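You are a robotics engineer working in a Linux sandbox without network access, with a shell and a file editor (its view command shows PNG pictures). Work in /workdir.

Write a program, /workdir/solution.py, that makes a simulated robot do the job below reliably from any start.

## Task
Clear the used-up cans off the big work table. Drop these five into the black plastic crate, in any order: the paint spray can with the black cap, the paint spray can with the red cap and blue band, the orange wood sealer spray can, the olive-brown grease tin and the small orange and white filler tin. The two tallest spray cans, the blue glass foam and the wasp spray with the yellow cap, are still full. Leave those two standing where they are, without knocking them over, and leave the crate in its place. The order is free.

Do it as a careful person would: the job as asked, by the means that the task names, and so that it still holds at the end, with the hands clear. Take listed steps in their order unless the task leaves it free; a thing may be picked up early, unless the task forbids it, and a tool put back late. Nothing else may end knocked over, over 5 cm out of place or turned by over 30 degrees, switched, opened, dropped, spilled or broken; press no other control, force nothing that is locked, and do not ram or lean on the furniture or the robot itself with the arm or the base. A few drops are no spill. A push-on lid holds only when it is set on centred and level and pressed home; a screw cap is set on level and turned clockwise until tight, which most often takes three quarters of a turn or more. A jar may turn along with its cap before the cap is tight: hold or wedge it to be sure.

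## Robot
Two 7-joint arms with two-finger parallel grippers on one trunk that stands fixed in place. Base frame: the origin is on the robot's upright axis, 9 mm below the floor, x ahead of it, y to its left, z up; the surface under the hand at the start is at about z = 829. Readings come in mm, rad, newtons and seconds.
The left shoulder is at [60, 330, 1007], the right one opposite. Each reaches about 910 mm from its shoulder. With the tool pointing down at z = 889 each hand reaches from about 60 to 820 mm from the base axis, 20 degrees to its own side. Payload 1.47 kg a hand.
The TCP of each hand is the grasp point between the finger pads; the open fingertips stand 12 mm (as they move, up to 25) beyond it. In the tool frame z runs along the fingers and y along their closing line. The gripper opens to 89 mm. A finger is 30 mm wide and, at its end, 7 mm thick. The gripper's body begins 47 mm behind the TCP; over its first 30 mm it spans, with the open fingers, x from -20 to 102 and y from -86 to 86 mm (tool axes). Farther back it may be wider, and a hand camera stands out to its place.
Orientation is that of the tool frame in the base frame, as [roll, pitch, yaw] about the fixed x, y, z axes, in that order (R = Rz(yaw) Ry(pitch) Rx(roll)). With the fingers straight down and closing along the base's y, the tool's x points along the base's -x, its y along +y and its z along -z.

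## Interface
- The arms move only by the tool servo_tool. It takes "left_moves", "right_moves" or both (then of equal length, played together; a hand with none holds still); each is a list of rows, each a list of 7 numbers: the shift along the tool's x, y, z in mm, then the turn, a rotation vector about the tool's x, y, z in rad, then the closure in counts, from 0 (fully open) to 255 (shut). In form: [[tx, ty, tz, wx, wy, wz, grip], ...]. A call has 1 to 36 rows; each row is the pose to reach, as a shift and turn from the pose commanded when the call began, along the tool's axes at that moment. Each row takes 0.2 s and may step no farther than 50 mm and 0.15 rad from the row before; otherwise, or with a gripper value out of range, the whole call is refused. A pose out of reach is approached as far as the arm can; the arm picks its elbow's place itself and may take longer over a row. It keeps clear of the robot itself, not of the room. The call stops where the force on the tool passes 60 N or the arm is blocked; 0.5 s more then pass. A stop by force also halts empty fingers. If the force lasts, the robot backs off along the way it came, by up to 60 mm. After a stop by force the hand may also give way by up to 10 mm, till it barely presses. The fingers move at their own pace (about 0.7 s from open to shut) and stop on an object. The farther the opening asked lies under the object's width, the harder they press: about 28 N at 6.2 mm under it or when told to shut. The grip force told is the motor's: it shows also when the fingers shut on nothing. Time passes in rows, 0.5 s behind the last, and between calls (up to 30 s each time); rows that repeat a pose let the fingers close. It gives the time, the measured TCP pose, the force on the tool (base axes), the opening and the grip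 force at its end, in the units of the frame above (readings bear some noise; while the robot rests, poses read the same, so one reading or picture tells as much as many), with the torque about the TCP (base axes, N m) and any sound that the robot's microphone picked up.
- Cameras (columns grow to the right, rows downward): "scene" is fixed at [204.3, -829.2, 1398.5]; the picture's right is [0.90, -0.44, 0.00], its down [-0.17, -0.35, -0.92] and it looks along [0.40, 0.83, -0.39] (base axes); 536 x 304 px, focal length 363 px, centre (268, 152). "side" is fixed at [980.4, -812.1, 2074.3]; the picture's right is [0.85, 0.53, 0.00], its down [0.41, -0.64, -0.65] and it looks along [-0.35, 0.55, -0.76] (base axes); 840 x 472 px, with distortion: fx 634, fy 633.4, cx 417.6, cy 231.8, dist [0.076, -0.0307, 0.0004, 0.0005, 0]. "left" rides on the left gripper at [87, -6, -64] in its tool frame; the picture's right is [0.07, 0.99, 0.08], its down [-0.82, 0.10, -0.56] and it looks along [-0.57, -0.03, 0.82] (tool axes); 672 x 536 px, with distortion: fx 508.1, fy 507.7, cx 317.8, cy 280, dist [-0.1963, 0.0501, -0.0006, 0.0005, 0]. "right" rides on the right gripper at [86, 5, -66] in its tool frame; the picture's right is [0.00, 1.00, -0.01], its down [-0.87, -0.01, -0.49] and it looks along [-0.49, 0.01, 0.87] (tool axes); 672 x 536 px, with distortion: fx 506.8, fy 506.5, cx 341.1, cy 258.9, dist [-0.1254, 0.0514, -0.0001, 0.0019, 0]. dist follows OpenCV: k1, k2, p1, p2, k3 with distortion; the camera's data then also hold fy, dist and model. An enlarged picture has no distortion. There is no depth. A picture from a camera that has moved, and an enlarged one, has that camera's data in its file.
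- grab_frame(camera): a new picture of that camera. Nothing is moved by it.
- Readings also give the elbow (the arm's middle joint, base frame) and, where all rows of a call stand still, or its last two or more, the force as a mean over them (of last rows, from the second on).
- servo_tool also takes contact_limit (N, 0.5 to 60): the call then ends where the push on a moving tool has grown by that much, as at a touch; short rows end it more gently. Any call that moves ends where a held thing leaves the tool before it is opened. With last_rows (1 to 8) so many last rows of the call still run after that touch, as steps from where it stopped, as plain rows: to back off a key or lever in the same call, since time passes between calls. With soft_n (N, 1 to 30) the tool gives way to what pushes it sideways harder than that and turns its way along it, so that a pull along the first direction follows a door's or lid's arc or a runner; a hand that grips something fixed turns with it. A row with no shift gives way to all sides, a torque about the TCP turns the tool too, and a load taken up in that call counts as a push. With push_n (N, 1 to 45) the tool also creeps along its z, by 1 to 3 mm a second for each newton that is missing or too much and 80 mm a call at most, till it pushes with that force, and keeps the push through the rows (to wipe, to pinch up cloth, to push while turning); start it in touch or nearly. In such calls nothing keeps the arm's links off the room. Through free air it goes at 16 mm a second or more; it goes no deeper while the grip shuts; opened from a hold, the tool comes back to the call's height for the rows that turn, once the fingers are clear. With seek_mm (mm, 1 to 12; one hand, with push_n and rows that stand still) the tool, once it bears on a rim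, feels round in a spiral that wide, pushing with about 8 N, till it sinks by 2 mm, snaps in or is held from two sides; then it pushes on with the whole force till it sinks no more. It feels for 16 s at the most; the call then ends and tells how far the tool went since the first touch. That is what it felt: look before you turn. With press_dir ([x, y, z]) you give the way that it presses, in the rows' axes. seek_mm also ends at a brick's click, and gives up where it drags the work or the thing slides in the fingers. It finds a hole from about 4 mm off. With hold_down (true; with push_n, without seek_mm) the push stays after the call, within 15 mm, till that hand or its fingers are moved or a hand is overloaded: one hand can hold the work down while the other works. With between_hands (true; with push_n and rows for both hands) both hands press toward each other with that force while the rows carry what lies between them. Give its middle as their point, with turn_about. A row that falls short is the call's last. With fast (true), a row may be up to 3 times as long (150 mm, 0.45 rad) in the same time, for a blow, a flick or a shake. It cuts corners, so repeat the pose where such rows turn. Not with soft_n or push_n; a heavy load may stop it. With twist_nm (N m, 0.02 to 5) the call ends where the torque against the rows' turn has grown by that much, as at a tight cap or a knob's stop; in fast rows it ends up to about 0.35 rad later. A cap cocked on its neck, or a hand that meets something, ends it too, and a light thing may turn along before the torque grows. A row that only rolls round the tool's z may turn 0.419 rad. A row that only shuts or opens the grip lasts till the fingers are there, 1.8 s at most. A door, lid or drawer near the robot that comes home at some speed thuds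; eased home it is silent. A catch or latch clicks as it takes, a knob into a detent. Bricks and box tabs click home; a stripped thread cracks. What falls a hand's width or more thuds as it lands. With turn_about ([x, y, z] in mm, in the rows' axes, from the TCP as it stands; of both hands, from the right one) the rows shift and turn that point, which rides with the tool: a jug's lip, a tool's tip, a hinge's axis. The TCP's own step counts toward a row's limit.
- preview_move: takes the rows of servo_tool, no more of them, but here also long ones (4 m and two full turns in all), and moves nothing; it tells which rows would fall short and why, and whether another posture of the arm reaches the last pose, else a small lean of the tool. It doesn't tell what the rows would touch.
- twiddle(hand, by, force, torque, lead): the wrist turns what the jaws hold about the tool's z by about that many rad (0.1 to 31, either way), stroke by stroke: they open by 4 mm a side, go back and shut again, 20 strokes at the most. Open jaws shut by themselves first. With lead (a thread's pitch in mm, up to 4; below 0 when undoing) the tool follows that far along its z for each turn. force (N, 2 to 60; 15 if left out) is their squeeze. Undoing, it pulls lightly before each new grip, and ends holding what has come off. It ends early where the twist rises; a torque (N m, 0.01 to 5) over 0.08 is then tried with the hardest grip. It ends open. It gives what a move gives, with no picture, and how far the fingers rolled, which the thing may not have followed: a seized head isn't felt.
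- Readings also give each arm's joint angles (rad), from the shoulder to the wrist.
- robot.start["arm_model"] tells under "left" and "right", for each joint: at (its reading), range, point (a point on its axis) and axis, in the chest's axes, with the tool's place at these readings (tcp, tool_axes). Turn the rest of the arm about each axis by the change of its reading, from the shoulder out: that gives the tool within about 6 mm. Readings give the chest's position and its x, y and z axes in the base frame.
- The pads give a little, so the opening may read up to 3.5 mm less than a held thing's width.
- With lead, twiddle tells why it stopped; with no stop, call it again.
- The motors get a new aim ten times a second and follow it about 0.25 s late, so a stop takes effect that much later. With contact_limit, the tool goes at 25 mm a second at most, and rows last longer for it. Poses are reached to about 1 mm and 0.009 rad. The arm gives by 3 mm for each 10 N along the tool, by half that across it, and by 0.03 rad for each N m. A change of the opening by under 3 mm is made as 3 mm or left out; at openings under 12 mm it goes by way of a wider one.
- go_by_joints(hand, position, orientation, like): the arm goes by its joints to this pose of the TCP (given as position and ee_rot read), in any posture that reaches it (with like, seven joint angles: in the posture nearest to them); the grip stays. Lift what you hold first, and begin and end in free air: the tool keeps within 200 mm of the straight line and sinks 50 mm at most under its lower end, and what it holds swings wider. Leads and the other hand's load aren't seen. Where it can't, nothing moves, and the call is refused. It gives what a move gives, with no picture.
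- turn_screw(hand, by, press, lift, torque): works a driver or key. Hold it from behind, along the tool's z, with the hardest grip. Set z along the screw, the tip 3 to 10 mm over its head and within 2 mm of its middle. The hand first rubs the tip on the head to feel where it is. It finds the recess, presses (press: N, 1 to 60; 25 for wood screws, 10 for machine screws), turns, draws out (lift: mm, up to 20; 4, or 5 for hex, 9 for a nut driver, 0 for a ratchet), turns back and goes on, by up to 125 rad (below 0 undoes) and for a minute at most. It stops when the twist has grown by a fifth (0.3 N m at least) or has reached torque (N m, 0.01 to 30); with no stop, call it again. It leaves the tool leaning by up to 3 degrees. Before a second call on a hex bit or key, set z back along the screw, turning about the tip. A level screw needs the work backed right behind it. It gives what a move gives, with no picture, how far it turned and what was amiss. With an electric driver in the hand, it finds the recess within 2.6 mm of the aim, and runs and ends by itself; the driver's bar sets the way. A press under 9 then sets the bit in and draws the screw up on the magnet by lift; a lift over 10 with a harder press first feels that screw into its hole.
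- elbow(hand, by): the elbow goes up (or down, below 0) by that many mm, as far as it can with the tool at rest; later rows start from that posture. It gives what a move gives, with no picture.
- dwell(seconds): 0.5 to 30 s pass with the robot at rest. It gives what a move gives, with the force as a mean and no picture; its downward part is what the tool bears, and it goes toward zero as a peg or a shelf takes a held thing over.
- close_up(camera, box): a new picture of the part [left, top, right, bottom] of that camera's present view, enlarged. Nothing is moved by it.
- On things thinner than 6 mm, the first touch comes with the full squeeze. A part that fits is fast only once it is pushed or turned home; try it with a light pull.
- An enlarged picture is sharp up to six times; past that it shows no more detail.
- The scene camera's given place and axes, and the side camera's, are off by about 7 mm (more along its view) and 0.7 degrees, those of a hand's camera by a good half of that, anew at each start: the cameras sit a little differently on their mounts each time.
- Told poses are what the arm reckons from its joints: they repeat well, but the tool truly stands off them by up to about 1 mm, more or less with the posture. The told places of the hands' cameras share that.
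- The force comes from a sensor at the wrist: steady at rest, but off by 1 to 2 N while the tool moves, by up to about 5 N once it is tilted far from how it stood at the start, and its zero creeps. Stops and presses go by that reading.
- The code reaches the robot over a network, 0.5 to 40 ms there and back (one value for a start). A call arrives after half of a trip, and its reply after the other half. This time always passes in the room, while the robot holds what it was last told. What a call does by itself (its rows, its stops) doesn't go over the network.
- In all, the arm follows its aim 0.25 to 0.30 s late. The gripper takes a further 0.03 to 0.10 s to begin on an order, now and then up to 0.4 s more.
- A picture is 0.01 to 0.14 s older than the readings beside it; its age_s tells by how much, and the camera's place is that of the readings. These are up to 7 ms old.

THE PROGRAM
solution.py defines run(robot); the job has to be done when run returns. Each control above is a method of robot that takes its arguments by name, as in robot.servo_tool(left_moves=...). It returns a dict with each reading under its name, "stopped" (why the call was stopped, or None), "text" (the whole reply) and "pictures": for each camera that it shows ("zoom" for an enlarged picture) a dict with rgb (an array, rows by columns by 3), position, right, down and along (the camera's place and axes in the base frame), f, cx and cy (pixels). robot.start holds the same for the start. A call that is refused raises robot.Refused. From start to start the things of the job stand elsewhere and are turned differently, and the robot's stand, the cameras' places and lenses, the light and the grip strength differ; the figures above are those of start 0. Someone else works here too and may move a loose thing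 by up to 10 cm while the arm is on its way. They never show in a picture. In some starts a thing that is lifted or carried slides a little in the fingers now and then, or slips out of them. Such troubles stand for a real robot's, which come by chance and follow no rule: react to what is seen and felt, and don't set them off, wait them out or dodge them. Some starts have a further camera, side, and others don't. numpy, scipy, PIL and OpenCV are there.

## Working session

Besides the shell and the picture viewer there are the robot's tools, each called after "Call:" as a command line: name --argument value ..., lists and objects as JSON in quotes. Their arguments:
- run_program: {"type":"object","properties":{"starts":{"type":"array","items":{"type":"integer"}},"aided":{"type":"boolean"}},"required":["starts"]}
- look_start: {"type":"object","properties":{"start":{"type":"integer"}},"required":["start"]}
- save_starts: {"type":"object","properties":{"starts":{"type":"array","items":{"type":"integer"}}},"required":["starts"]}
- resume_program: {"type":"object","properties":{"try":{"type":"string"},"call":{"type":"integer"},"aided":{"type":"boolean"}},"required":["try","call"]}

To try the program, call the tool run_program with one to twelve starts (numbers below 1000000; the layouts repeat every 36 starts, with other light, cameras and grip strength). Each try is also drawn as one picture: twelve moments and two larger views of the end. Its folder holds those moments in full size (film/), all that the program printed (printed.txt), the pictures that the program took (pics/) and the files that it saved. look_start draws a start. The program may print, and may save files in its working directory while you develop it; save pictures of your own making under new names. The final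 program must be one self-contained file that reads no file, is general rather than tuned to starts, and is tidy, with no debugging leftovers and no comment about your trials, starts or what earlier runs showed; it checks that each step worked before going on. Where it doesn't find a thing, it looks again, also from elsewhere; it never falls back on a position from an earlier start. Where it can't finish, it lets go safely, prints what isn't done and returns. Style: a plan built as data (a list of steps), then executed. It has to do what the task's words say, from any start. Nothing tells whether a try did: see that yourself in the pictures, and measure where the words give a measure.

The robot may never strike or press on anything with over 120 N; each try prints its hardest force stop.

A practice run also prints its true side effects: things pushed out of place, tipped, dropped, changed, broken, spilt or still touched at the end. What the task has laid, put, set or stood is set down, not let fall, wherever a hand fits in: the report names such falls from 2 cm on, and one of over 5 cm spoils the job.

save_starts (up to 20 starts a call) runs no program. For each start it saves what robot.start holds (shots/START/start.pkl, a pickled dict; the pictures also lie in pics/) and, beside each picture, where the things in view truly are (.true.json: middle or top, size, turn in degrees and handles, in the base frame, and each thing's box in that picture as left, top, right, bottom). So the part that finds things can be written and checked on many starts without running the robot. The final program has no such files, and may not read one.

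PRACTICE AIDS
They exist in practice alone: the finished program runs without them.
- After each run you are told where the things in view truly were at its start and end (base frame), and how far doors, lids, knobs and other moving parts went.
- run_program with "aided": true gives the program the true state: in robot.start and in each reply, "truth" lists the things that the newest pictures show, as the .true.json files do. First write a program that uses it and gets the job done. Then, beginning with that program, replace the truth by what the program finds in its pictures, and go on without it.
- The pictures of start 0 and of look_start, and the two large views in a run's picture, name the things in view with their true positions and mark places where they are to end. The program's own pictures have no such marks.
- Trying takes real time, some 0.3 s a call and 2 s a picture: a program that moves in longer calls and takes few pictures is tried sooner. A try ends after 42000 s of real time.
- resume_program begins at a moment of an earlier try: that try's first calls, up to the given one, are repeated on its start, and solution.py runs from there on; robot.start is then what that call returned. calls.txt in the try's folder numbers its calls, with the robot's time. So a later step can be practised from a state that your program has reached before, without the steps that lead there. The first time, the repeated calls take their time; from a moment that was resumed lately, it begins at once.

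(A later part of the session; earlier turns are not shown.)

```bash
cd /workdir; cat src/6_job.py
```

```text
# -------------------------------------------------------------------- the job

# Poses to look from, as x, y, z, heading and tilt (degrees) of the left hand; the right hand
# mirrors them. The second round is for what the first doesn't show.
LOOKING_ROUNDS = [
    [(430, 130, 1380, -70, 60), (400, 150, 1330, -30, 30), (620, 130, 1330, -20, 55),
     (600, 400, 1330, -20, 40), (470, 300, 1350, 60, 50), (400, 470, 1350, 15, 40)],
    [(520, 80, 1330, -90, 45), (500, 200, 1350, -10, 45), (690, 200, 1290, -30, 50),
     (520, 520, 1330, 40, 45), (400, 560, 1330, 70, 45), (330, 300, 1330, 0, 25)],
]
SAFE_HEIGHT = 1300.0
TRIES_PER_CAN = 10
LEAST_WEIGHT = 1.0


@dataclass
class Step:
    title: str
    action: callable
    arguments: tuple = ()


class Job:
    """The steps that plans are made of, and what is known while they run."""

    def __init__(self, robot):
        self.robot, self.driver, self.world = robot, Driver(robot), World()
        self.mounts = {hand: np.zeros(6) for hand in HANDS}
        self.tries = Counter()
        self.not_found = set()
        self.tare = 0.0

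    def execute(self, plan):
        """Do the steps in their order; tells whether all of them worked."""
        for step in plan:
            try:
                step.action(*step.arguments)
            except (StepFailed, self.robot.Refused) as failure:
                print(f"Could not {step.title}: {failure}")
                return False
        return True

    # Looking

    def look(self, hand):
        picture = self.robot.grab_frame(camera=hand)["pictures"][hand]
        return View(picture, self.mounts[hand], self.driver.in_view(hand))

    def look_from(self, hand, poses):
        """A picture from each of the poses, and one from home."""
        views = []
        for pose in poses:
            self.driver.swing_to(hand, pose)
            views.append(self.look(hand))
        self.driver.park(hand)
        return views + [self.look(hand)]

    def update(self, views):
        for name in displaced(views, self.world) if self.world.crate else []:
            self.world.forget(name)
        find_missing(views, self.world)

    def survey(self):
        """Look all over the table, and once more from elsewhere if something is missing."""
        views = []
        for poses in LOOKING_ROUNDS:
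            for hand, side in HANDS.items():
                views += self.look_from(hand, [(np.array([x, side * y, z]), tool_axes(side * deg(turn), deg(tilt)))
                                               for x, y, z, turn, tilt in poses])
            if self.world.table is None:
                self.world.table = measure_table(views, list(self.mounts.values()))
            if self.world.table is not None:
                self.update(views)
            if not self.world.missing():
                break
        self.not_found = set(self.world.missing())
        if self.world.crate is None:
            raise StepFailed("the crate is nowhere to be seen")

    def review(self, hand):
        """Look into the crate on the way home, and find again whatever has moved."""
        position = np.array([620, 130 * HANDS[hand], 1330])
        aim = self.world.crate.foot - position if self.world.crate else np.array([250, 0, 0])
        tilt = np.interp(norm(aim[:2]), [150, 450], deg([42, 62]))
        self.update(self.look_from(hand, [(position, tool_axes(heading(aim), tilt))]) + [self.look(other(hand))])
        self.not_found &= set(self.world.missing())
        if set(self.world.missing()) - self.not_found:
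            self.survey()

    def check_places(self, views, ignoring):
        """Fail if a thing that matters is no longer where the route has it."""
        moved = displaced(views, self.world)
        for name in moved:
            self.world.forget(name)
        if set(moved) - set(ignoring):
            raise StepFailed(f"the {' and the '.join(moved)} moved")

    # Picking up

    def planner(self, hand):
        return Planner(self.world, self.driver.arms[hand], self.driver.obstacles(hand))

    def waiting(self):
        """The used-up cans that are seen outside the crate and not given up."""
        return [self.world.cans[name] for name in self.world.left_over()
                if name in self.world.cans and self.tries[name] < TRIES_PER_CAN]

    def routes_by_hand(self, kind, can):
        routes = [kind(self.planner(hand), can, self.driver.pose(hand), self.driver.joints(hand)) for hand in HANDS]
        return [some for some in routes if some]

    def choose_pick(self):
        """The best pick that can go on into the crate; spray cans first, while the floor is bare."""
        choices = [(min(some[0].cost for some in routes) + 2 * (not can.cap), routes)
                   for can in self.waiting() if (routes := self.routes_by_hand(Planner.picks, can))]
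        for _, routes in sorted(choices, key=lambda choice: choice[0]):
            for picks in itertools.zip_longest(*(some[:20:6] for some in routes)):
                pairs = [(pick, self.planner(pick.hand).delivery(pick.hold, pick.legs["approach"].end, pick.joints))
                         for pick in picks if pick]
                pairs = [pair for pair in pairs if pair[1]]
                if pairs:
                    return min(pairs, key=lambda pair: pair[0].cost + pair[1].cost)
        return None, None

    def choose_roll(self):
        routes = [some[0] for can in self.waiting() if abs(can.axis[2]) < 0.2
                  for some in self.routes_by_hand(Planner.rolls, can)]
        if not routes:
            raise StepFailed("no hand can get at what is left")
        return min(routes, key=lambda route: route.cost)

    def aim(self, pick, views):
        """See that all is still in its place, and set the grip on the can as it now shows."""
        name = pick.hold.can.name
        views += [self.look(pick.hand), self.look(other(pick.hand))]
        self.check_places(views[-2:], ignoring=set(USED_UP) - set(self.world.left_over()))
        planned = self.world.cans[name]
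        steps = CanModel.STANDING_STEPS if planned.upright else CanModel.FALLEN_STEPS
        can = Search(name, views, self.world).refine(CanModel.pose(planned), steps)
        shift = (can.middle - planned.middle) * (1, 1, 0)
        if norm(shift) > 5 or can.axis @ planned.axis < np.cos(deg(4)):
            self.world.enter(can)
            raise StepFailed(f"it is {norm(shift):.0f} mm off its planned place")
        pick.correction = shift

    def close_in(self, route):
        self.driver.reach(route.hand, route.legs["approach"].shifted(route.correction), pace=15)
        self.world.forget(route.hold.can.name)

    def holds(self, route):
        return abs(self.driver.gap(route.hand) + 1 - 2 * route.hold.can.radius) < 8

    def check_grip(self, route):
        if not self.holds(route):
            raise StepFailed(f"the fingers are {self.driver.gap(route.hand):.0f} mm apart")

    def grip(self, pick):
        self.tare = self.driver.load(pick.hand)
        self.driver.set_grip(pick.hand, SHUT)
        self.check_grip(pick)

    def roll(self, route):
        """Feel for the can's top, then stroke across it with a light push."""
        hand = route.hand
        near, touch, end = (route.legs[label].end[0] for label in ("approach", "touch", "roll"))
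        position, axes = self.driver.pose(hand)
        if not self.driver.move(hand, self.driver.line_to(hand, position + 2 * (touch - near)), 1.5, contact_limit=3):
            raise StepFailed("the fingers met nothing")
        stroke = self.driver.line_to(hand, self.driver.pose(hand)[0] + end - touch)
        if stopped := self.driver.move(hand, stroke, 4, push_n=5, press_dir=(unit(touch - near) @ axes).tolist()):
            raise StepFailed(stopped)

    def reaching_plan(self, route):
        hand, name, views = route.hand, route.hold.can.name, []
        return [
            Step(f"go above the {name}", self.driver.reach, (hand, route.legs["hover"])),
            Step(f"aim at the {name}", self.aim, (route, views)),
            Step(f"go down to the {name}", self.driver.reach, (hand, route.legs["descend"], 30)),
            Step(f"aim at the {name}", self.aim, (route, views)),
            Step(f"close in on the {name}", self.close_in, (route,)),
        ]

    def picking_plan(self, pick):
        return self.reaching_plan(pick) + [Step(f"grip the {pick.hold.can.name}", self.grip, (pick,))]

    def rolling_plan(self, route):
        return self.reaching_plan(route) + [Step(f"roll the {route.hold.can.name} clear", self.roll, (route,))]

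    # Delivering

    def check_load(self, route):
        """Feel and see that a lifted can is all there and sits in the hand as it did."""
        self.check_grip(route)
        hold, can = route.hold, route.hold.can_at(*self.driver.pose(route.hand))
        if not (can.cap and can.upright and 0 < hold.tilt < deg(80)):
            return
        if self.driver.load(route.hand) - self.tare < LEAST_WEIGHT:
            hold.sound = False
            raise StepFailed("its weight isn't in the hand")
        slide = measure_slide(self.look(route.hand), can)
        if slide > 12:
            hold.can = replace(hold.can, foot=hold.can.foot - slide * hold.can.axis)
            hold.sound = hold.can.top @ hold.can.axis > can.cap + 16
            raise StepFailed(f"it slid {slide:.0f} mm in the fingers")

    def check_crate(self, hand):
        self.check_places([self.look(other(hand))], ignoring=KINDS)

    def lower(self, hand, path):
        """Go down gently; after a touch, go back up a little."""
        if self.driver.move(hand, path, pace=20, contact_limit=8):
            self.driver.rise(hand, self.driver.pose(hand)[0][2] + 12)

    def set_down(self, hand, pose):
        """Go down till the table bears the can; that also seats a cap that has come loose."""
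        self.driver.move(hand, self.driver.line_to(hand, *pose), pace=15, contact_limit=12)

    def let_go(self, hand):
        self.driver.set_grip(hand, OPEN)
        if self.driver.gap(hand) < 78:
            raise StepFailed("the fingers didn't open")

    def drop(self, route):
        self.let_go(route.hand)
        self.world.dropped_in.add(route.hold.can.name)

    def delivery_plan(self, route):
        hand, name = route.hand, route.hold.can.name
        return [
            Step(f"ease the {name} up", self.driver.reach, (hand, route.legs["ease"], 7)),
            Step(f"hold the {name}", self.check_load, (route,)),
            Step(f"lift the {name}", self.driver.reach, (hand, route.legs["lift"], 30)),
            Step(f"hold the {name}", self.check_load, (route,)),
            Step(f"carry the {name}", self.driver.reach, (hand, route.legs["carry"], 35)),
            Step(f"hold the {name}", self.check_grip, (route,)),
            Step("aim at the crate", self.check_crate, (hand,)),
            Step(f"lower the {name}", self.lower, (hand, route.legs["lower"])),
            Step(f"hold the {name}", self.check_grip, (route,)),
            Step("aim at the crate", self.check_crate, (hand,)),
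            Step(f"drop the {name}", self.drop, (route,)),
            Step("leave the crate", self.driver.reach, (hand, route.legs["rise"], 30)),
        ]

    def putting_back_plan(self, pick):
        hand, name, grip = pick.hand, pick.hold.can.name, pick.legs["approach"].shifted(pick.correction).end
        now = self.driver.pose(hand)
        near = np.r_[grip[0][:2], min(now[0][2], grip[0][2] + 110)], grip[1]
        back = Path.between(now, near, 8)
        if norm((now[0] - grip[0])[:2]) > 30:
            high, above = ((np.r_[position[:2], SAFE_HEIGHT], axes) for position, axes in (now, grip))
            back = Path.between(now, high, 8) + Path.between(high, above, 16) + Path.between(above, near, 8)
        return [
            Step(f"carry the {name} back", self.driver.reach, (hand, self.driver.arms[hand].within_reach(back), 25)),
            Step(f"set the {name} down", self.set_down, (hand, grip)),
            Step(f"let go of the {name}", self.let_go, (hand,)),
        ]

    def deliver(self, pick, route):
        """Take the can into the crate, by a new route after a hitch; if that can't be done, put it back."""
        hand = pick.hand
        for _ in range(3):
            if self.execute(self.delivery_plan(route)) or not self.holds(pick):
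                return
            if not pick.hold.sound:
                break
            if self.world.crate is None or self.world.crate.outside(self.driver.pose(hand)[0]) < 0:
                self.driver.rise(hand, route.legs["carry"].end[0][2])
            self.update([self.look(other(hand))])
            route = self.world.crate and self.planner(hand).delivery(
                pick.hold, self.driver.pose(hand), self.driver.joints(hand))
            if not route:
                break
        self.execute(self.putting_back_plan(pick))

    # The whole

    def clear_next_can(self):
        """Take one can into the crate or, if none can be gripped, roll one to where it can."""
        if not self.waiting():
            return
        route, delivery = self.choose_pick()
        if route is None:
            route = self.choose_roll()
            self.execute(self.rolling_plan(route))
        elif self.execute(self.picking_plan(route)):
            self.deliver(route, delivery)
            self.world.forget(route.hold.can.name)
        self.tries[route.hold.can.name] += 1
        self.free_hand(route.hand)
        self.review(route.hand)

    def free_hand(self, hand):
        if self.driver.closure[hand] != OPEN:
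            self.driver.set_grip(hand, OPEN)
        self.driver.rise(hand, SAFE_HEIGHT - 90)

    def park_hands(self):
        for hand in HANDS:
            self.driver.rise(hand, SAFE_HEIGHT)
        for hand in HANDS:
            self.driver.park(hand)

    def report(self):
        world = self.world
        for name in world.dropped_in.intersection(world.missing()):
            print(f"The {name} was let go in the crate; it can't be made out there, nor anywhere else.")
        open_points = [f"the {name} was not found" for name in world.missing() if name not in world.dropped_in]
        for name, can in world.cans.items():
            if name in USED_UP and not (world.crate and world.crate.holds(can)):
                open_points.append(f"the {name} is not in the crate")
            elif name not in USED_UP and not can.upright:
                open_points.append(f"the {name} is not standing")
        print("Not done: " + "; ".join(open_points) if open_points
              else "Done: the five used-up cans are in the crate and the two full ones stand.")


def run(robot):
    job = Job(robot)
    plan = [Step("raise the hands", job.park_hands), Step("survey the table", job.survey)]
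    plan += [Step("clear a can", job.clear_next_can)] * (len(USED_UP) * TRIES_PER_CAN)
    job.execute(plan)
    job.execute([Step("take the hands away", job.park_hands)])
    job.report()
```

```bash
cd /workdir; cat src/4_plan.py
```

```text
# -------------------------------------------------------- planning a transfer

PALM_BEHIND, PALM_FRONT, PALM_GAP = 47.0, 25.0, 6.0
LEAST_CLEARANCE, AMPLE_CLEARANCE = 5.0, 22.0
FINGERTIP, FINGER_SIDE = 12.0, 51.0
FEEL, ROLL_STROKE, LIFT_OFF = 8.0, 24.0, 25.0


@dataclass
class Hold:
    """A can as it sits in the hand, in the tool frame."""
    tilt: float
    can: Can
    cost: float
    sound: bool = True

    @staticmethod
    def choices(can):
        """Ways to hold a can; a spray can only by its body, since its cap pulls off."""
        def hold(tilt, beyond, depth, cost):
            axis = np.array([np.sin(tilt), 0, -np.cos(tilt)])
            return Hold(tilt, replace(can, foot=beyond * UP - (can.height - depth) * axis, axis=axis), cost)

        def by_side(tilt, depth, cost):
            beyond = (can.radius + PALM_GAP + PALM_FRONT * abs(np.cos(tilt))) / abs(np.sin(tilt)) - PALM_BEHIND
            return hold(tilt, max(beyond, 3), depth, cost)

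        def by_top(tilt, cost):
            beyond = 8 * np.sin(tilt)
            return hold(tilt, beyond, (PALM_BEHIND - PALM_GAP + beyond - can.radius * np.sin(tilt)) / np.cos(tilt), cost)

        if not can.upright:
            middle = (can.height + can.cap / 3) / 2
            return [by_side(deg(sign * (90 + lean)), middle + shift, abs(lean) / 40 + abs(shift) / 20)
                    for sign, lean, shift in grid([1, -1], [-38, -20, 0, 20, 38], [-42, -22, 0, 22, 42, 58])
                    if can.cap + 20 < middle + shift < can.height - 20 and lean * shift >= 0]
        if can.cap:
            return [by_side(deg(tilt), can.cap + below, (tilt - 63) / 30 + (40 - below) / 15)
                    for tilt in (63, 69, 75) for below in (40, 27)]
        return [by_top(deg(tilt), (45 - tilt) / 30) for tilt in (45, 32, 15, 0)] + [by_side(deg(62), 45, 0.8)]

    def spheres(self):
        can = self.can
        rims = [(*point, 7) for end in (can.foot + 6 * can.axis, can.top - 6 * can.axis)
                for point in end + (can.radius - 6) * can.ring(10)]
        inset = can.radius * can.axis
        return np.r_[HAND_SPHERES, rims + beads(can.foot + inset, can.top - inset, can.radius + 1, 7)]

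    def can_at(self, position, axes):
        return replace(self.can, foot=position + axes @ self.can.foot, axis=axes @ self.can.axis)


@dataclass
class Route:
    """Named legs of a movement, how poor it is, the posture at its end and a shift from a closer look."""
    cost: float
    hand: str
    hold: Hold
    legs: dict
    joints: np.ndarray
    correction: np.ndarray = None


def tightness(clearance):
    """A cost that grows as the clearance runs out."""
    lack = np.clip((AMPLE_CLEARANCE - clearance) / (AMPLE_CLEARANCE - LEAST_CLEARANCE), 0, None)
    return np.where(clearance < LEAST_CLEARANCE, np.inf, 4 * lack ** 2)


class Planner:
    """Plans the movements of one arm while the other rests."""

    def __init__(self, world, arm, robot_spheres):
        self.world, self.arm, self.robot_spheres = world, arm, robot_spheres
        self.skyline = max([world.crate.rim] + [can.top[2] for can in world.cans.values()])

    def clearance(self, path, spheres, without):
        """Least distance from spheres riding on the tool to the things around."""
        gaps = np.full(path.positions.shape[:-1], np.inf)
        extent = (norm(spheres[:, :3]) + spheres[:, 3]).max() + AMPLE_CLEARANCE
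        for thing in self.world.things(without):
            near = thing.distance(path.positions) < extent
            distances = thing.distance(path[near].carry(spheres[:, :3])) - spheres[:, 3]
            gaps[near] = np.minimum(gaps[near], distances.min(-1))
        return gaps.min(-1)

    def try_paths(self, joints, path, spheres, name):
        """The cost of each path for the whole arm, and the postures at the ends."""
        postures, able = self.arm.follow(joints, path)
        cost = np.full(len(able), np.inf)
        if able.any():
            path, centres = path[able], self.arm.sphere_centres(postures[able])
            links = np.minimum(self.world.distance(centres, name), centres[..., 2] - self.world.table)
            clearance = np.minimum(self.clearance(path, spheres, name),
                                   (links - self.arm.radii).min((-1, -2)) - 5)
            coarse = np.r_[COARSE_HAND, spheres[spheres[:, 3] > 26]]
            outer = np.concatenate([centres[..., 6::2, :], path.carry(coarse[:, :3])], -2)
            radii = np.r_[self.arm.radii[6::2], coarse[:, 3]] + 10
            own = np.min([(norm(outer - s[:3]) - s[3] - radii).min((-1, -2))
                          for s in self.robot_spheres], axis=0)
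            travel = np.abs(np.diff(postures[able], axis=1)).max(-1).sum(-1)
            cost[able] = tightness(clearance) + tightness(own / 2) / 2 + 0.25 * travel
        return cost, postures[:, -1]

    def approaches(self, hold, goals, back, pose, joints):
        """Routes from the present pose down to these tool poses, the last bit along the fingers."""
        positions, axes = goals
        near = positions - back * axes[..., 2], axes
        approach = Path.between(near, goals, 4)
        lowest = (approach.carry(HAND_SPHERES[:, :3])[..., 2] - HAND_SPHERES[:, 3]).min((1, 2))
        free = np.flatnonzero((self.clearance(approach, HAND_SPHERES, hold.can.name) > LEAST_CLEARANCE)
                              & (lowest > self.world.table + 1))
        if not len(free):
            return []
        above = near[0] + (self.skyline + 70 - near[0][:, 2:]) * UP, axes
        legs = {"hover": self.arm.within_reach(Path.between(pose, above, 14)),
                "descend": self.arm.within_reach(Path.between(above, near, 12)), "approach": approach}
        costs, ends = self.try_paths(joints, (legs["hover"] + legs["descend"] + approach)[free],
                                     HAND_SPHERES, hold.can.name)
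        costs += hold.cost + 0.8 * (back < 50)
        return [Route(cost, self.arm.hand, hold, {label: leg[i] for label, leg in legs.items()}, end)
                for cost, i, end in zip(costs, free, ends) if np.isfinite(cost)]

    def picks(self, can, pose, joints):
        """Routes to a grip on the can, the best first."""
        routes = []
        if can.axis[2] > 0.5:
            toward = level(heading(can.foot - self.arm.shoulder) + deg(np.arange(-120, 121, 6)))
            toward = unit(np.cross(can.axis, np.cross(toward, can.axis)))
        else:
            toward = down_across(can.axis, deg(np.arange(-24, 25, 6)))
        for hold, back in itertools.product(sorted(Hold.choices(can), key=lambda hold: hold.cost), (65, 30)):
            if sum(route.cost < hold.cost + 0.6 for route in routes) < 20:
                axes = axes_about(can.axis, toward, hold.tilt)
                routes += self.approaches(hold, (can.foot - axes @ hold.can.foot, axes), back, pose, joints)
        return sorted(routes, key=lambda route: route.cost)

    def rolls(self, can, pose, joints):
        """Routes that roll a lying can out into the open under the fingertips, the best first.

        The hand leans away from what is behind the can, but no more than it must, or the can skids.
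        """
        side, core = unit(np.cross(can.axis, UP)), np.linspace(can.foot, can.top, 5)
        ahead = max(side, -side, key=lambda way: self.world.distance(core + ROLL_STROKE * way, can.name).min())
        if self.world.distance(core + ROLL_STROKE * ahead, can.name)[1:-1].min() < can.radius:
            return []
        cants, places = grid(deg([-36, -18, 0, 18, 36]), np.linspace(60, can.height - can.cap - 66, 3)).T[..., None]
        routes = []
        for lean in deg([-26, -19, -8, 8, 19, 26]):
            square = axes_about(np.cross(side, can.axis), -ahead, lean)
            forward, inward = square[:, 0] * np.sign(square[:, 0] @ ahead), square[:, 2]
            axes = square @ Rotation.from_rotvec(cants * (1, 0, 0)).as_matrix()
            tip = FINGERTIP * axes[..., 2] + FINGER_SIDE * np.sign(cants) * axes[..., 1]
            start = can.foot + places * can.axis - (can.radius + FEEL) * inward - ROLL_STROKE / 2 * forward - tip
            for route in self.approaches(Hold(lean, can, 12 * abs(lean)), (start, axes), 30, pose, joints):
                near = route.legs["approach"][-1:]
                route.legs["touch"] = near.shifted(FEEL * inward)
                route.legs["roll"] = route.legs["touch"].shifted(ROLL_STROKE * (ahead + forward))
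                route.cost += self.try_paths(route.joints, route.legs["roll"][None], HAND_SPHERES, can.name)[0][0]
                routes.append(route)
        return sorted((route for route in routes if np.isfinite(route.cost)), key=lambda route: route.cost)

    def landings(self, can, lying):
        """Places in the crate for a can's middle, its headings there, and how poor they are.

        Bare floor is best, and best of all snug against a wall or a can, which leaves room for the rest.
        """
        crate = self.world.crate
        room = crate.half - crate.WALL - can.radius - 12
        choice = grid(*(np.linspace(-r, r, int(r / 9) + 1) for r in room), deg(np.arange(0, 360, 15 if lying else 360)))
        spots = crate.foot + choice[:, :2] @ crate.axes + (crate.FLOOR + can.radius) * UP
        headings = crate.yaw + choice[:, 2]
        axes = level(headings[:, None] + [0, np.pi / 2])
        if lying:
            outline = grid(np.linspace(-0.5, 0.5, 7) * can.height, [-can.radius, 0, can.radius])
        else:
            outline = can.radius * level(deg(np.arange(0, 360, 30)))[:, :2]
        points = spots[:, None] + outline @ axes
        fits = (crate.outside(points).max(-1) < 0) & (crate.distance(points).min(-1) > 10)
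        gaps = self.world.distance(points, can.name)
        cost = np.interp(gaps.min(-1), [-15, 0, 10], [7, 2, 0]) + 0.04 * gaps.mean(-1)
        return spots[fits], headings[fits], cost[fits]

    def release_choices(self, hold):
        """Tool poses in which the can would just touch the crate's floor, and their costs.

        The arm reaches the crate only over its wall, so the can falls the last bit. A spray
        can is let go lying: then it can't topple, and its cap doesn't pass the fingers.
        """
        can = hold.can
        spots, headings, costs = self.landings(can, lying=True)
        index, slope, roll = grid(np.arange(len(spots)), deg([-24, -12, 0, 12, 24]), deg(np.arange(-42, 43, 14))).T
        index = index.astype(int)
        axis = np.cos(slope)[:, None] * level(headings[index]) + np.sin(slope)[:, None] * UP
        axes = axes_about(axis, down_across(axis, roll), hold.tilt)
        middles = spots[index] + np.abs(axis[:, 2:]) * can.height / 2 * UP
        yield middles - axes @ can.middle, axes, costs[index] + 3 * np.abs(slope) + 2.5 * roll ** 2
        if not can.cap and 0 <= hold.tilt < deg(75):
            spots, _, costs = self.landings(can, lying=False)
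            for swing in deg([-50, -30, -15, 0, 15, 30, 50]):
                axes = tool_axes(heading(spots - self.arm.shoulder) + swing, hold.tilt)
                yield spots - can.radius * UP - axes @ can.foot, axes, costs + 0.5 * abs(swing)

    def release_poses(self, hold):
        """Rank, cost, position and axes of the poses to let go in, the best first."""
        positions, axes, cost = (np.concatenate(part) for part in zip(*self.release_choices(hold)))
        wrists = self.arm.wrist(positions, axes)
        cramped = np.flatnonzero(norm(wrists[:, :2]) < WRIST_REACH)
        cramped = np.random.default_rng(0).permutation(cramped)[:9000]
        poses = []
        for fall in (4, 20, 35, 50, 65, 80, 100, 120, 140, 160, 185):
            cramped = cramped[norm(wrists[cramped] + fall * UP) < WRIST_REACH]
            raised = positions[cramped] + fall * UP
            clearance = np.minimum(
                self.clearance(Path(raised[:, None], axes[cramped, None]), hold.spheres(), hold.can.name),
                self.world.distance(wrists[cramped] + self.arm.shoulder + fall * UP, hold.can.name) - 55)
            total = cost[cramped] + 0.025 * fall
            poses.append((total + tightness(clearance), total, raised, axes[cramped]))
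            cramped = cramped[clearance < AMPLE_CLEARANCE + 25]
        rank, cost, positions, axes = (np.concatenate(part) for part in zip(*poses))
        order = np.argsort(rank)[:np.isfinite(rank).sum()]
        return rank[order], cost[order], positions[order], axes[order]

    def passing(self, path, hold):
        """A cost for carrying the can over or close by those that have to stay standing."""
        middles = path.carry(hold.can.middle[None])[..., 0, :2]
        return sum(np.interp(norm(middles - can.foot[:2]), [70, 190], [3, 0]).mean(-1)
                   for can in self.world.cans.values() if can.name not in USED_UP)

    def ease_off(self, hold, pose):
        """The pose a little above a grip, shifted away from whatever the can lies against."""
        spans, angles = grid([0, 7, 14, 21], deg(np.arange(0, 360, 20))).T
        eased = Path.between(pose, (pose[0] + spans[:, None] * level(angles) + LIFT_OFF * UP, pose[1]), 1)
        best = np.argmin(tightness(self.clearance(eased, hold.spheres(), hold.can.name)) + spans / 7)
        return self.arm.within_reach(eased[best])

    def delivery(self, hold, pose, joints):
        """The best route from a grip on the can into the crate and out again, or None."""
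        rank, extra, positions, axes = self.release_poses(hold)
        name, best = hold.can.name, None
        ease = self.ease_off(hold, pose)
        pose = ease.end
        held = hold.can_at(*pose)
        hanging = pose[0][2] - min(held.foot[2], held.top[2]) + 55
        for first in range(0, min(len(rank), 3000), 60):
            if best and best.cost < rank[first] + 2 + first / 150:
                break
            batch = slice(first, first + 60)
            release = positions[batch], axes[batch]

            def above(height):
                return release[0] + np.maximum(height - release[0][:, 2:], 0) * UP, release[1]

            rise = self.arm.within_reach(Path.between(release, above(self.skyline + 70), 7))
            for base, top in ((self.world.table, self.world.crate.rim), (self.world.crate.rim,) * 2,
                              (self.skyline,) * 2):
                lifted = np.tile(np.r_[pose[0][:2], max(base + hanging, pose[0][2])], (len(release[0]), 1)), pose[1]
                over = above(top + 125)
                legs = {"lift": Path.between(pose, lifted, 8), "carry": Path.between(lifted, over, 20),
                        "lower": Path.between(over, release, 7)}
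                legs = {**{label: self.arm.within_reach(leg) for label, leg in legs.items()}, "rise": rise}
                loaded, ends = self.try_paths(joints, legs["lift"] + legs["carry"] + legs["lower"],
                                              hold.spheres(), name)
                empty, _ = self.try_paths(ends, rise, HAND_SPHERES, name)
                leeway = self.clearance(legs["carry"][:, 3:], hold.spheres()[len(HAND_SPHERES):], name)
                costs = (extra[batch] + np.maximum(loaded, empty) + self.passing(legs["carry"], hold)
                         + np.interp(leeway, [10, 35], [2, 0]) + (base + top - 2 * self.world.table) / 500)
                i = np.argmin(costs)
                if costs[i] < (best.cost if best else np.inf):
                    legs = {"ease": ease, **{label: leg[i] for label, leg in legs.items()}}
                    best = Route(costs[i], self.arm.hand, hold, legs, ends[i])
        return best
```

```bash
cd /workdir; cat src/2_arm.py src/5_drive.py
```

```text
# ------------------------------------------------------------------ the arms

def tool_axes(azimuth, tilt):
    """Tool axes leaning from straight down toward a heading, the camera on top."""
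    azimuth, tilt = np.broadcast_arrays(np.asarray(azimuth, float), np.asarray(tilt, float))
    return axes_about(UP, level(azimuth), tilt)


def axes_about(axis, toward, tilt):
    """Tool axes leaning from against `axis` toward a direction square to it.

    With a tilt below zero the hand leans likewise, but is turned half round.
    """
    c, s = np.cos(tilt)[..., None], np.sin(tilt)[..., None]
    toward = np.where(s < 0, -toward, toward)
    x, z = c * toward + s * axis, s * toward - c * axis
    return np.stack([x, np.cross(z, x), z], -1)


def down_across(axis, roll):
    """The direction square to a lying axis that is rolled so far from straight down."""
    side = unit(np.cross(axis, UP))
    return np.cos(roll)[..., None] * np.cross(axis, side) + np.sin(roll)[..., None] * side


def beads(start, end, radius, count):
    """A row of spheres, each as (x, y, z, radius)."""
    return [(*point, radius) for point in np.linspace(start, end, count)]


def hand_spheres():
    """The hand as spheres in the tool frame, with the fingers open and on a can."""
    half = []
    for x in (-10, 10):
        half += beads((x, 50.5, 7), (x, 50.5, -28), 7, 4) + beads((x, 38, 15), (x, 44, 12), 7, 2)
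    half += beads((0, 62, -42), (0, 77, -67), 10, 3) + beads((0, 70, -55), (0, 62, -76), 10, 2)
    for z, back, front in ((-56, -12, 17), (-80, -19, 21), (-105, -25, 25), (-135, -29, 29)):
        half += beads((back, 14, z), (back, 43, z), 11, 2) + beads((front, 14, z), (front, 43, z), 11, 2)
        half += [(0, 43, z, 11)]
    half += beads((-50, 13, -87), (-50, 13, -109), 10, 2) + [(0, 45, -168, 16)]
    camera = beads((50, 0, -110), (72, 0, -95), 12, 2) + [(97, 0, -78, 26)]
    return np.array(half + [(x, -y, z, r) for x, y, z, r in half] + camera)


HAND_SPHERES = hand_spheres()
COARSE_HAND = np.array([(0, 0, -125, 62), (0, 35, -55, 55), (0, -35, -55, 55), (85, 0, -85, 40),
                        (0, 45, -5, 30), (0, -45, -5, 30)], float)
# Spheres carried by each joint of the right arm, from the shoulder, with all joints at zero.
# The left arm is its mirror image.
LINK_SPHERES = {
    1: beads((0, 50, 20), (0, 40, 130), 52, 2) + beads((0, 0, 150), (0, 0, 200), 56, 2),
    2: beads((20, 0, 250), (52, 0, 293), 56, 2),
    3: beads((52, -50, 293), (-15, -45, 365), 54, 3) + beads((-25, 0, 365), (-25, 0, 490), 52, 4),
    4: [(-25, -15, 525, 48)] + beads((-25, -58, 565), (-25, -62, 640), 48, 3),
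    5: beads((-25, -30, 635), (-25, 12, 635), 52, 2) + [(-63, 5, 632, 50)]
    + beads((-101, 0, 622), (-101, 0, 680), 51, 3) + [(-101, 0, 715, 44)],
}
WRIST_BEHIND, WRIST_OFFSET, WRIST_REACH = 247.0, 76.0, 632.0


class Arm:
    """Kinematics and shape of one arm, for many postures at once."""

    def __init__(self, start, hand):
        model = start["arm_model"][hand]
        chest, origin = np.array(start["chest axes"]).T, np.array(start["chest position"])
        self.hand = hand
        self.at, self.range = np.array(model["at"]), np.array(model["range"])
        self.points = np.array(model["point"]) @ chest.T + origin
        self.axes = unit(np.array(model["axis"]) @ chest.T)
        self.skew = np.cross(np.eye(3), self.axes[:, None])
        self.tcp = chest @ model["tcp"] + origin
        self.tool = Rotation.from_matrix(chest @ np.array(model["tool_axes"]).T).as_matrix()
        self.shoulder = self.points[0]
        turns, shifts = self.frames(np.zeros(7))
        mirror = [1, -HANDS[hand], 1]
        self.links = {j: (np.array(s)[:, :3] * mirror + self.shoulder - shifts[j]) @ turns[j]
                      for j, s in LINK_SPHERES.items()}
        self.radii = np.concatenate([np.array(s)[:, 3] for s in LINK_SPHERES.values()])

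    def frames(self, joints):
        turn, shift, turns, shifts = np.eye(3), np.zeros(3), [], []
        for j, (point, skew) in enumerate(zip(self.points, self.skew)):
            angle = (joints[..., j] - self.at[j])[..., None, None]
            pivot = turn @ point + shift
            turn = turn @ (np.eye(3) + np.sin(angle) * skew + (1 - np.cos(angle)) * (skew @ skew))
            shift = pivot - turn @ point
            turns.append(turn)
            shifts.append(shift)
        return turns, shifts

    def sphere_centres(self, joints):
        turns, shifts = self.frames(joints)
        return np.concatenate([centres @ np.swapaxes(turns[j], -1, -2) + shifts[j][..., None, :]
                               for j, centres in self.links.items()], -2)

    def wrist(self, positions, axes):
        """About where the wrist joint is at these tool poses, seen from the shoulder."""
        along = axes[..., 2]
        flange = positions - WRIST_BEHIND * along - self.shoulder
        return flange + WRIST_OFFSET * unit(np.cross(along, np.cross(along, flange + 400 * UP)))

    def within_reach(self, path):
        """The path, lowered wherever the arm would be stretched too far."""
        wrist = self.wrist(path.positions, path.axes)
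        room = np.sqrt(np.maximum(WRIST_REACH ** 2 - norm(wrist[..., :2]) ** 2, 0))
        return Path(path.positions - np.maximum(wrist[..., 2] - room, 0)[..., None] * UP, path.axes)

    def tool_pose(self, joints):
        turns, shifts = self.frames(joints)
        return turns[6] @ self.tcp + shifts[6], turns[6] @ self.tool

    def step_toward(self, joints, position, axes):
        """One least-motion step toward the poses, and the error before it."""
        turns, shifts = self.frames(joints)
        tcp, tool = turns[6] @ self.tcp + shifts[6], turns[6] @ self.tool
        twist = 0.5 * np.cross(tool, axes, axis=-2).sum(-1)
        error = np.concatenate([(position - tcp) / 300, twist], -1)
        spins = np.stack([turn @ axis for turn, axis in zip(turns, self.axes)], -2)
        pivots = np.stack([t @ p + s for t, p, s in zip(turns, self.points, shifts)], -2)
        columns = np.concatenate([np.cross(spins, tcp[..., None, :] - pivots) / 300, spins], -1)
        gram = np.swapaxes(columns, -1, -2) @ columns + 5e-4 * np.eye(6)
        step = (columns @ np.linalg.solve(gram, error[..., None]))[..., 0]
        return joints + np.clip(step, -0.3, 0.3), norm(error)

    def follow(self, joints, path):
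        """Postures along a batch of paths, and which paths the arm can follow."""
        joints = np.broadcast_to(joints, (len(path.positions), 7))
        postures, able = [], np.ones(len(joints), bool)
        for k in range(path.positions.shape[1]):
            before = joints
            for _ in range(3):
                joints, error = self.step_toward(joints, path.positions[:, k], path.axes[:, k])
            slack = np.minimum(joints - self.range[:, 0], self.range[:, 1] - joints).min(-1)
            able &= (error < 0.005) & (slack > 0.12) & (np.abs(joints - before).max(-1) < 0.45)
            postures.append(joints)
        return np.stack(postures, 1), able


@dataclass
class Path:
    """Tool poses in a row; leading dimensions hold a batch of such paths."""
    positions: np.ndarray
    axes: np.ndarray

    @staticmethod
    def between(start, end, count):
        """Straight paths between poses, each given as (positions, axes)."""
        (p0, r0), (p1, r1) = start, end
        p0, p1 = np.broadcast_arrays(p0, p1)
        r0 = np.broadcast_to(r0, p0.shape + (3,))
        share = np.linspace(0, 1, count + 1)[1:, None]
        turn = Rotation.from_matrix((np.swapaxes(r0, -1, -2) @ r1).reshape(-1, 3, 3)).as_rotvec()
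        turns = Rotation.from_rotvec((turn[:, None] * share).reshape(-1, 3)).as_matrix()
        return Path(p0[..., None, :] + share * (p1 - p0)[..., None, :],
                    r0[..., None, :, :] @ turns.reshape(p0.shape[:-1] + (count, 3, 3)))

    def __add__(self, other):
        return Path(np.concatenate([self.positions, other.positions], -2),
                    np.concatenate([self.axes, other.axes], -3))

    def __getitem__(self, index):
        return Path(self.positions[index], self.axes[index])

    @property
    def end(self):
        return self.positions[..., -1, :], self.axes[..., -1, :, :]

    def shifted(self, shift):
        return Path(self.positions + shift, self.axes)

    def carry(self, points):
        """Where points of the tool frame are at each pose."""
        return points @ np.swapaxes(self.axes, -1, -2) + self.positions[..., None, :]


# ---------------------------------------------------------- driving the robot

OPEN, SHUT = 0, 255
HOME_POSTURE = np.array([0.53, -0.72, -0.77, 1.59, 0.49, 1.51, -1.01])


class StepFailed(Exception):
    """A step did not have the effect that it should have."""


def other(hand):
    return "left" if hand == "right" else "right"


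class Driver:
    """Turns poses into the robot's rows and keeps its newest readings."""

    def __init__(self, robot):
        self.robot, self.readings = robot, robot.start
        self.arms = {hand: Arm(robot.start, hand) for hand in HANDS}
        self.closure = dict.fromkeys(HANDS, OPEN)

    def read(self, hand, name):
        return np.array(self.readings[f"{hand}_{name}"], float)

    def pose(self, hand):
        return self.read(hand, "position"), Rotation.from_euler("xyz", self.read(hand, "ee_rot")).as_matrix()

    def joints(self, hand):
        return self.read(hand, "joint angles")

    def gap(self, hand):
        return float(self.read(hand, "finger_gap"))

    def load(self, hand):
        """The downward force on the tool, as a mean."""
        self.readings = self.robot.dwell(seconds=0.5)
        return -self.read(hand, "mean force")[2]

    def spheres(self, hand):
        """One arm with its hand as it stands, coarsely."""
        arm, (position, axes) = self.arms[hand], self.pose(hand)
        links = np.c_[arm.sphere_centres(self.joints(hand)), arm.radii]
        return np.r_[links, np.c_[position + COARSE_HAND[:, :3] @ axes.T, COARSE_HAND[:, 3]]]

    def obstacles(self, hand):
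        """The parts of the robot that this hand has to keep clear of."""
        trunk = beads((0, 0, 800), (0, 0, 1600), 50, 9)
        for arm in self.arms.values():
            trunk += beads(arm.shoulder, arm.shoulder - 200 * UP, 70, 3)
        return np.r_[self.spheres(other(hand)), trunk]

    def in_view(self, hand):
        """The parts of the robot that may hide things from this hand's camera."""
        position, axes = self.pose(hand)
        fingers = np.array([bead for x in (-12, 0, 12) for y in (-48, 48)
                            for bead in beads((x, y, 7), (x, y, -40), 9, 8)])
        return np.r_[np.c_[position + fingers[:, :3] @ axes.T, fingers[:, 3]], self.spheres(other(hand))]

    def rows(self, hand, path):
        position, axes = self.pose(hand)
        turns = Rotation.from_matrix(axes.T @ path.axes).as_rotvec()
        return [[*row, self.closure[hand]] for row in np.c_[(path.positions - position) @ axes, turns].tolist()]

    def paced(self, hand, path, pace):
        """The path from the present pose, in rows of at most `pace` mm, eased at both ends."""
        position, axes = self.pose(hand)
        path = Path(position[None], axes[None]) + path
        turns = Rotation.from_matrix(path.axes)
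        between = turns[:-1].inv() * turns[1:]
        spans = np.maximum(norm(np.diff(path.positions, axis=0)), 320 * between.magnitude()) / pace
        marks = np.r_[0, np.cumsum(spans + 1e-6)]
        speeds = np.r_[0.5, np.ones(int(marks[-1])), 0.5]
        where = np.interp(np.cumsum(speeds) / speeds.sum() * marks[-1], marks, np.arange(len(marks)))
        i = np.minimum(where.astype(int), len(spans) - 1)
        share = (where - i)[:, None]
        return Path(path.positions[i] + share * (path.positions[i + 1] - path.positions[i]),
                    (turns[i] * Rotation.from_rotvec(share * between[i].as_rotvec())).as_matrix())

    def move(self, hand, path, pace=40.0, **options):
        """Follow a path; tells why the robot stopped early, or None."""
        path = self.paced(hand, path, pace)
        count = len(path.positions)
        for part in np.array_split(np.arange(count), -(-count // min(36, int(900 / pace)))):
            self.readings = self.robot.servo_tool(**{f"{hand}_moves": self.rows(hand, path[part])}, **options)
            if self.readings["stopped"]:
                return self.readings["stopped"]
        return None

    def reach(self, hand, path, pace=40.0, tolerance=12.0):
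        """Follow a path to its end, or fail."""
        stopped = self.move(hand, path, pace)
        missed = norm(self.pose(hand)[0] - path.end[0])
        if stopped or missed > tolerance:
            raise StepFailed(stopped or f"the {hand} hand fell {missed:.0f} mm short")

    def line_to(self, hand, position, axes=None):
        pose = self.pose(hand)
        return Path.between(pose, (np.asarray(position, float), pose[1] if axes is None else axes), 8)

    def set_grip(self, hand, closure):
        self.closure[hand] = closure
        self.readings = self.robot.servo_tool(**{f"{hand}_moves": [[0.0] * 6 + [closure]]})

    def rise(self, hand, height):
        """Straight up to this height, or as far as the arm reaches."""
        position = self.pose(hand)[0]
        top = self.arms[hand].within_reach(self.line_to(hand, np.r_[position[:2], height])).end[0]
        if top[2] > position[2] + 5:
            self.move(hand, self.line_to(hand, top), pace=30)

    def swing_to(self, hand, pose):
        """To a pose high above the table, along a path that unwinds the joints."""
        arm = self.arms[hand]
        postures, _ = arm.follow(HOME_POSTURE, Path.between(arm.tool_pose(HOME_POSTURE), pose, 12)[None])
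        path = Path(*arm.tool_pose(np.linspace(self.joints(hand), postures[0, -1], 25)[1:]))
        straight = np.linspace(self.pose(hand)[0][2], pose[0][2], 25)[1:]
        path.positions[:, 2] = np.maximum(path.positions[:, 2], straight - 20)
        self.move(hand, path, pace=45)

    def park(self, hand):
        """To the home pose and posture, from a pose above the things on the table."""
        position, axes = self.arms[hand].tool_pose(HOME_POSTURE)
        if norm(self.pose(hand)[0] - position) > 15:
            self.swing_to(hand, (position, axes))
        if np.abs(self.joints(hand) - HOME_POSTURE).max() > 0.4:
            with contextlib.suppress(self.robot.Refused):
                self.readings = self.robot.go_by_joints(
                    hand=hand, position=position.tolist(), like=HOME_POSTURE.tolist(),
                    orientation=Rotation.from_matrix(axes).as_euler("xyz").tolist())
        if norm(self.pose(hand)[0] - position) > 100:
            raise StepFailed(f"the {hand} hand didn't get home")
```

```bash
cd /workdir/dev; cat hook.py rec.py p8.py p12.py lw.py vr.py; ls; ls ..; ls ../runs 2>/dev/null | tail -30
```

```text
import pickle as _pk, time as _tm
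_run=run
def run(robot):
    REC=[]; look=Job.look; upd=Job.update; choose=Job.choose_pick; W=[]
    def look2(self,hand):
        r=self.robot.grab_frame(camera=hand); p=dict(r['pictures'][hand]); p['rgb']=cv2.imencode('.png',p['rgb'])[1]
        import sys; tag=sys._getframe(1).f_code.co_name+'/'+sys._getframe(2).f_code.co_name
        REC.append(dict(tag=tag,hand=hand,pic=p,truth=r.get('truth'),readings={k:v for k,v in self.driver.readings.items() if k not in('pictures','truth')},
           world=[(t.name,t.__dict__) for t in self.world.things()]))
        return View(r['pictures'][hand],self.mounts[hand],self.driver.in_view(hand))
    last=[None]
    def upd2(self,views):
        old={t.name:t for t in self.world.things()}; upd(self,views); out=[]
        for t in self.world.things():
            if old.get(t.name) is not t:
                m=merit(*Search(t.name,views,self.world).judge(t))
                if not old: out.append(f'{m:.2f}'[1:]); continue
                if t.name in self.world.dropped_in and t.name!=last[0].name and self.world.crate.holds(t): continue
                out.append(f'{t.name[:3]} m{m:.2f}')
                if t.name!='crate':
                    out.append(f't{np.degrees(np.arccos(min(1,t.axis[2]))):.0f}')
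                    if last[0] is not None and last[0].name==t.name: out.append(f'd{norm((t.middle-last[0].middle)[:2]):.0f}'+('' if self.world.crate.holds(t) else ' OUT'))
        print(f'  [{len(REC)}]',*out,self.world.missing() or '')
    def choose2(self):
        p,r=choose(self)
        if p:
            c=last[0]=r.hold.can_at(*r.legs['lower'].end)
            print(f'{c.name[:3]} {p.hand[0]} {p.cost:.1f}/{r.cost:.1f} f{CanModel.pose(c)[2]-self.world.crate.floor:.0f}{"U"*bool(c.upright)}',end=' ')
        return p,r
    global measure_slide; ms=measure_slide
    def measure_slide(v,c):
        s=ms(v,c)
        if s>4: print(f's{s:.0f}',end=' ')
        return s
    Job.look=look2; Job.update=upd2; Job.choose_pick=choose2
    try: _run(robot)
    finally: _pk.dump((robot.start['arm_model'],REC),open('rec.pkl','wb'))
import pickle,cv2,numpy as np,glob
def loadrec(path):
    am,R=pickle.load(open(path,'rb'))
    for r in R: r['pic']['rgb']=cv2.imdecode(r['pic']['rgb'],1)
    return R
import sol as S
def mkviews(path,sel=None):
    am,R=pickle.load(open(path,'rb'))
    class Rb: pass
    rb=Rb(); rb.start=dict(R[0]['readings'],arm_model=am); dr=S.Driver(rb)
    mounts={h:np.zeros(6) for h in S.HANDS}; V=[]
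    for r in R:
        if sel and not sel(r): continue
        r['pic']['rgb']=cv2.imdecode(r['pic']['rgb'],1); dr.readings=r['readings']
        v=S.View(r['pic'],mounts[r['hand']],dr.in_view(r['hand'])); v.rec=r; V.append(v)
    return V,mounts
def tworld(truth):
    T={t['name']:t for t in truth}; c=T['scrap crate']; z=c['foot_top_z'][0]
    w=S.World(z,S.Crate(np.array([*c['centre'][:2],z]),np.radians(c['yaw']),c['size'][0]/400))
    sc=T['glass foam can']['size'][2]/254.5
    for n in S.KINDS:
        if n in T and T[n]['tilt']<3: w.cans[n]=S.Can(n,np.array([*T[n]['centre'][:2],T[n]['foot_top_z'][0]]),S.UP,sc if S.KINDS[n].cap else 1.)
    return w
def show(v):
    im=np.clip(np.exp(v.colours@np.linalg.inv(np.array([[1/3,1/3,1/3],[1,-1,0],[0,1,-1]])).T)*[190,160,115]-12,0,255).astype(np.uint8)[...,::-1].copy()
    im[~v.clear]=im[~v.clear]//2+np.array([0,50,0],np.uint8); return im
from p6 import *
import copy
def setup(run):
    V,m=mkviews(f'../runs/{run}/rec.pkl'); z=measure_table(V[:14],list(m.values())); [v.place() for v in V]
    return V,z
def world_at(v,z):
    w=World(z)
    for n,d in v.rec['world']: w.enter(Crate(**d) if n=='crate' else Can(**d))
    return w
if __name__=='__main__':
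    V,z=setup('013_start10'); print([(i,v.rec['tag'][:12]) for i,v in enumerate(V)][36:56])
    w0=world_at(V[14],z); w=world_at(V[47],z); w1=world_at(V[50],z); VV=V[47:50]
    for ww in (w,w1):
        for t in ww.things(): print(t.name,np.array(Search(t.name,VV,ww).judge(t)),getattr(t,'middle',t.foot))
        print()
    mont([draw(v,ww.things()) for ww in (w,w1) for v in VV],3,'v.png',600)
from p8 import *
V,z=setup('024_start24'); w=world_at(V[30],z); w.scales=world_at(V[14],z).scales; VV=V[30:33]; n='black paint can'
c,m=seek_can(n,VV,w); print(m,c.middle,c.axis); se=Search(n,VV,w)
g=grid(np.arange(700,950,8.),np.arange(-100,200,8.),[w.crate.floor],[np.pi/2],deg(np.arange(0,360,10)),[c.scale]); c2,m2=se.best(g,CanModel.FALLEN_STEPS); print(m2,c2.middle,c2.axis,se.judge(c2),se.judge(c))
out=[draw(v,[c,c2]) for v in VV]
V,z=setup('024_start21'); w=world_at(V[31],z)
for idx in ([31],[58,59]):
    VV=[V[i] for i in idx]; se=Search('crate',VV,w); c,m=seek_crate(VV,w); print(VV[0].rec['tag'],w.crate,se.judge(w.crate),c,m,se.judge(c)); out+=[draw(v,[c]) for v in VV]
mont(out,3,'v.png',560)
import os; os.environ['OMP_NUM_THREADS']='1'
from rec import *; from sol import *
np.set_printoptions(precision=2,suppress=True,linewidth=200)
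def job_at(run,i=-1):
    am,R=pickle.load(open(f'../runs/{run}/rec.pkl','rb'))
    class Rb: Refused=Exception
    rb=Rb(); rb.start=dict(R[i]['readings'],arm_model=am); j=Job(rb)
    for n,d in R[i]['world']: j.world.enter(Crate(**d) if n=='crate' else Can(**d))
    j.world.table=j.world.crate.foot[2]
    return j
if __name__=='__main__':
  for run in ('013_start3','013_start8'):
    j=job_at(run); w=j.world; print(run,w.crate,w.left_over())
    for n,c in w.cans.items(): print('  ',n,c.middle,c.axis,w.crate.holds(c))
    for n in w.left_over():
        for h in HANDS:
            r=j.planner(h).picks(w.cans[n],j.driver.pose(h),j.driver.joints(h)); print(n,h,len(r),[round(x.cost,1) for x in r[:5]])
import sys
from rec import *; from mont import mont
out=[]
for a in sys.argv[3:]:
    run,idx=a.split(':'); am,R=pickle.load(open(glob.glob(f'../runs/{run}/rec.pkl')[0],'rb'))
    for i in map(int,idx.split(',')):
        r=R[i]; im=cv2.imdecode(r['pic']['rgb'],1)[...,::-1].copy(); im=(255*(im/255.)**.75).astype(np.uint8); cv2.putText(im,f"{run} {i} {r['tag']} {r['readings']['time_s']}",(5,20),0,.6,(0,255,0),2); out.append(im)
mont(out,int(sys.argv[1]),'v.png',int(sys.argv[2]))
a.py
base.py
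build.sh
common.py
e1.py
e2.py
e3.py
e4.py
e5.py
e6.py
g.py
g2.py
g3.py
g4.py
g5.py
hook.py
hook_roll.py
hq.py
k.py
lw.py
m.py
m_left.png
m_right.png
m_scene.png
m_side.png
mc.py
mont.py
o1.txt
o2.txt
p1.py
p10.py
p11.py
p12.py
p2.py
p3.py
p4.py
p5.py
p6.py
p7.py
p8.py
p9.py
prof.pkl
rec.py
sol.py
solution_hooked_bak.py
tp.py
v.png
v2.png
vr.py
dev
pics
runs
shots
solution.py
src
start0
013_start9
014_start9
015_start4
016_start4
017_start9
018_start9
019_start9
020_start9
021_start13
021_start14
022_start13
022_start15
023_start10
023_start14
023_start3
023_start4
023_start8
023_start9
024_start16
024_start17
024_start18
024_start19
024_start20
024_start21
024_start22
024_start23
024_start24
024_start5
024_start6
024_start7
```

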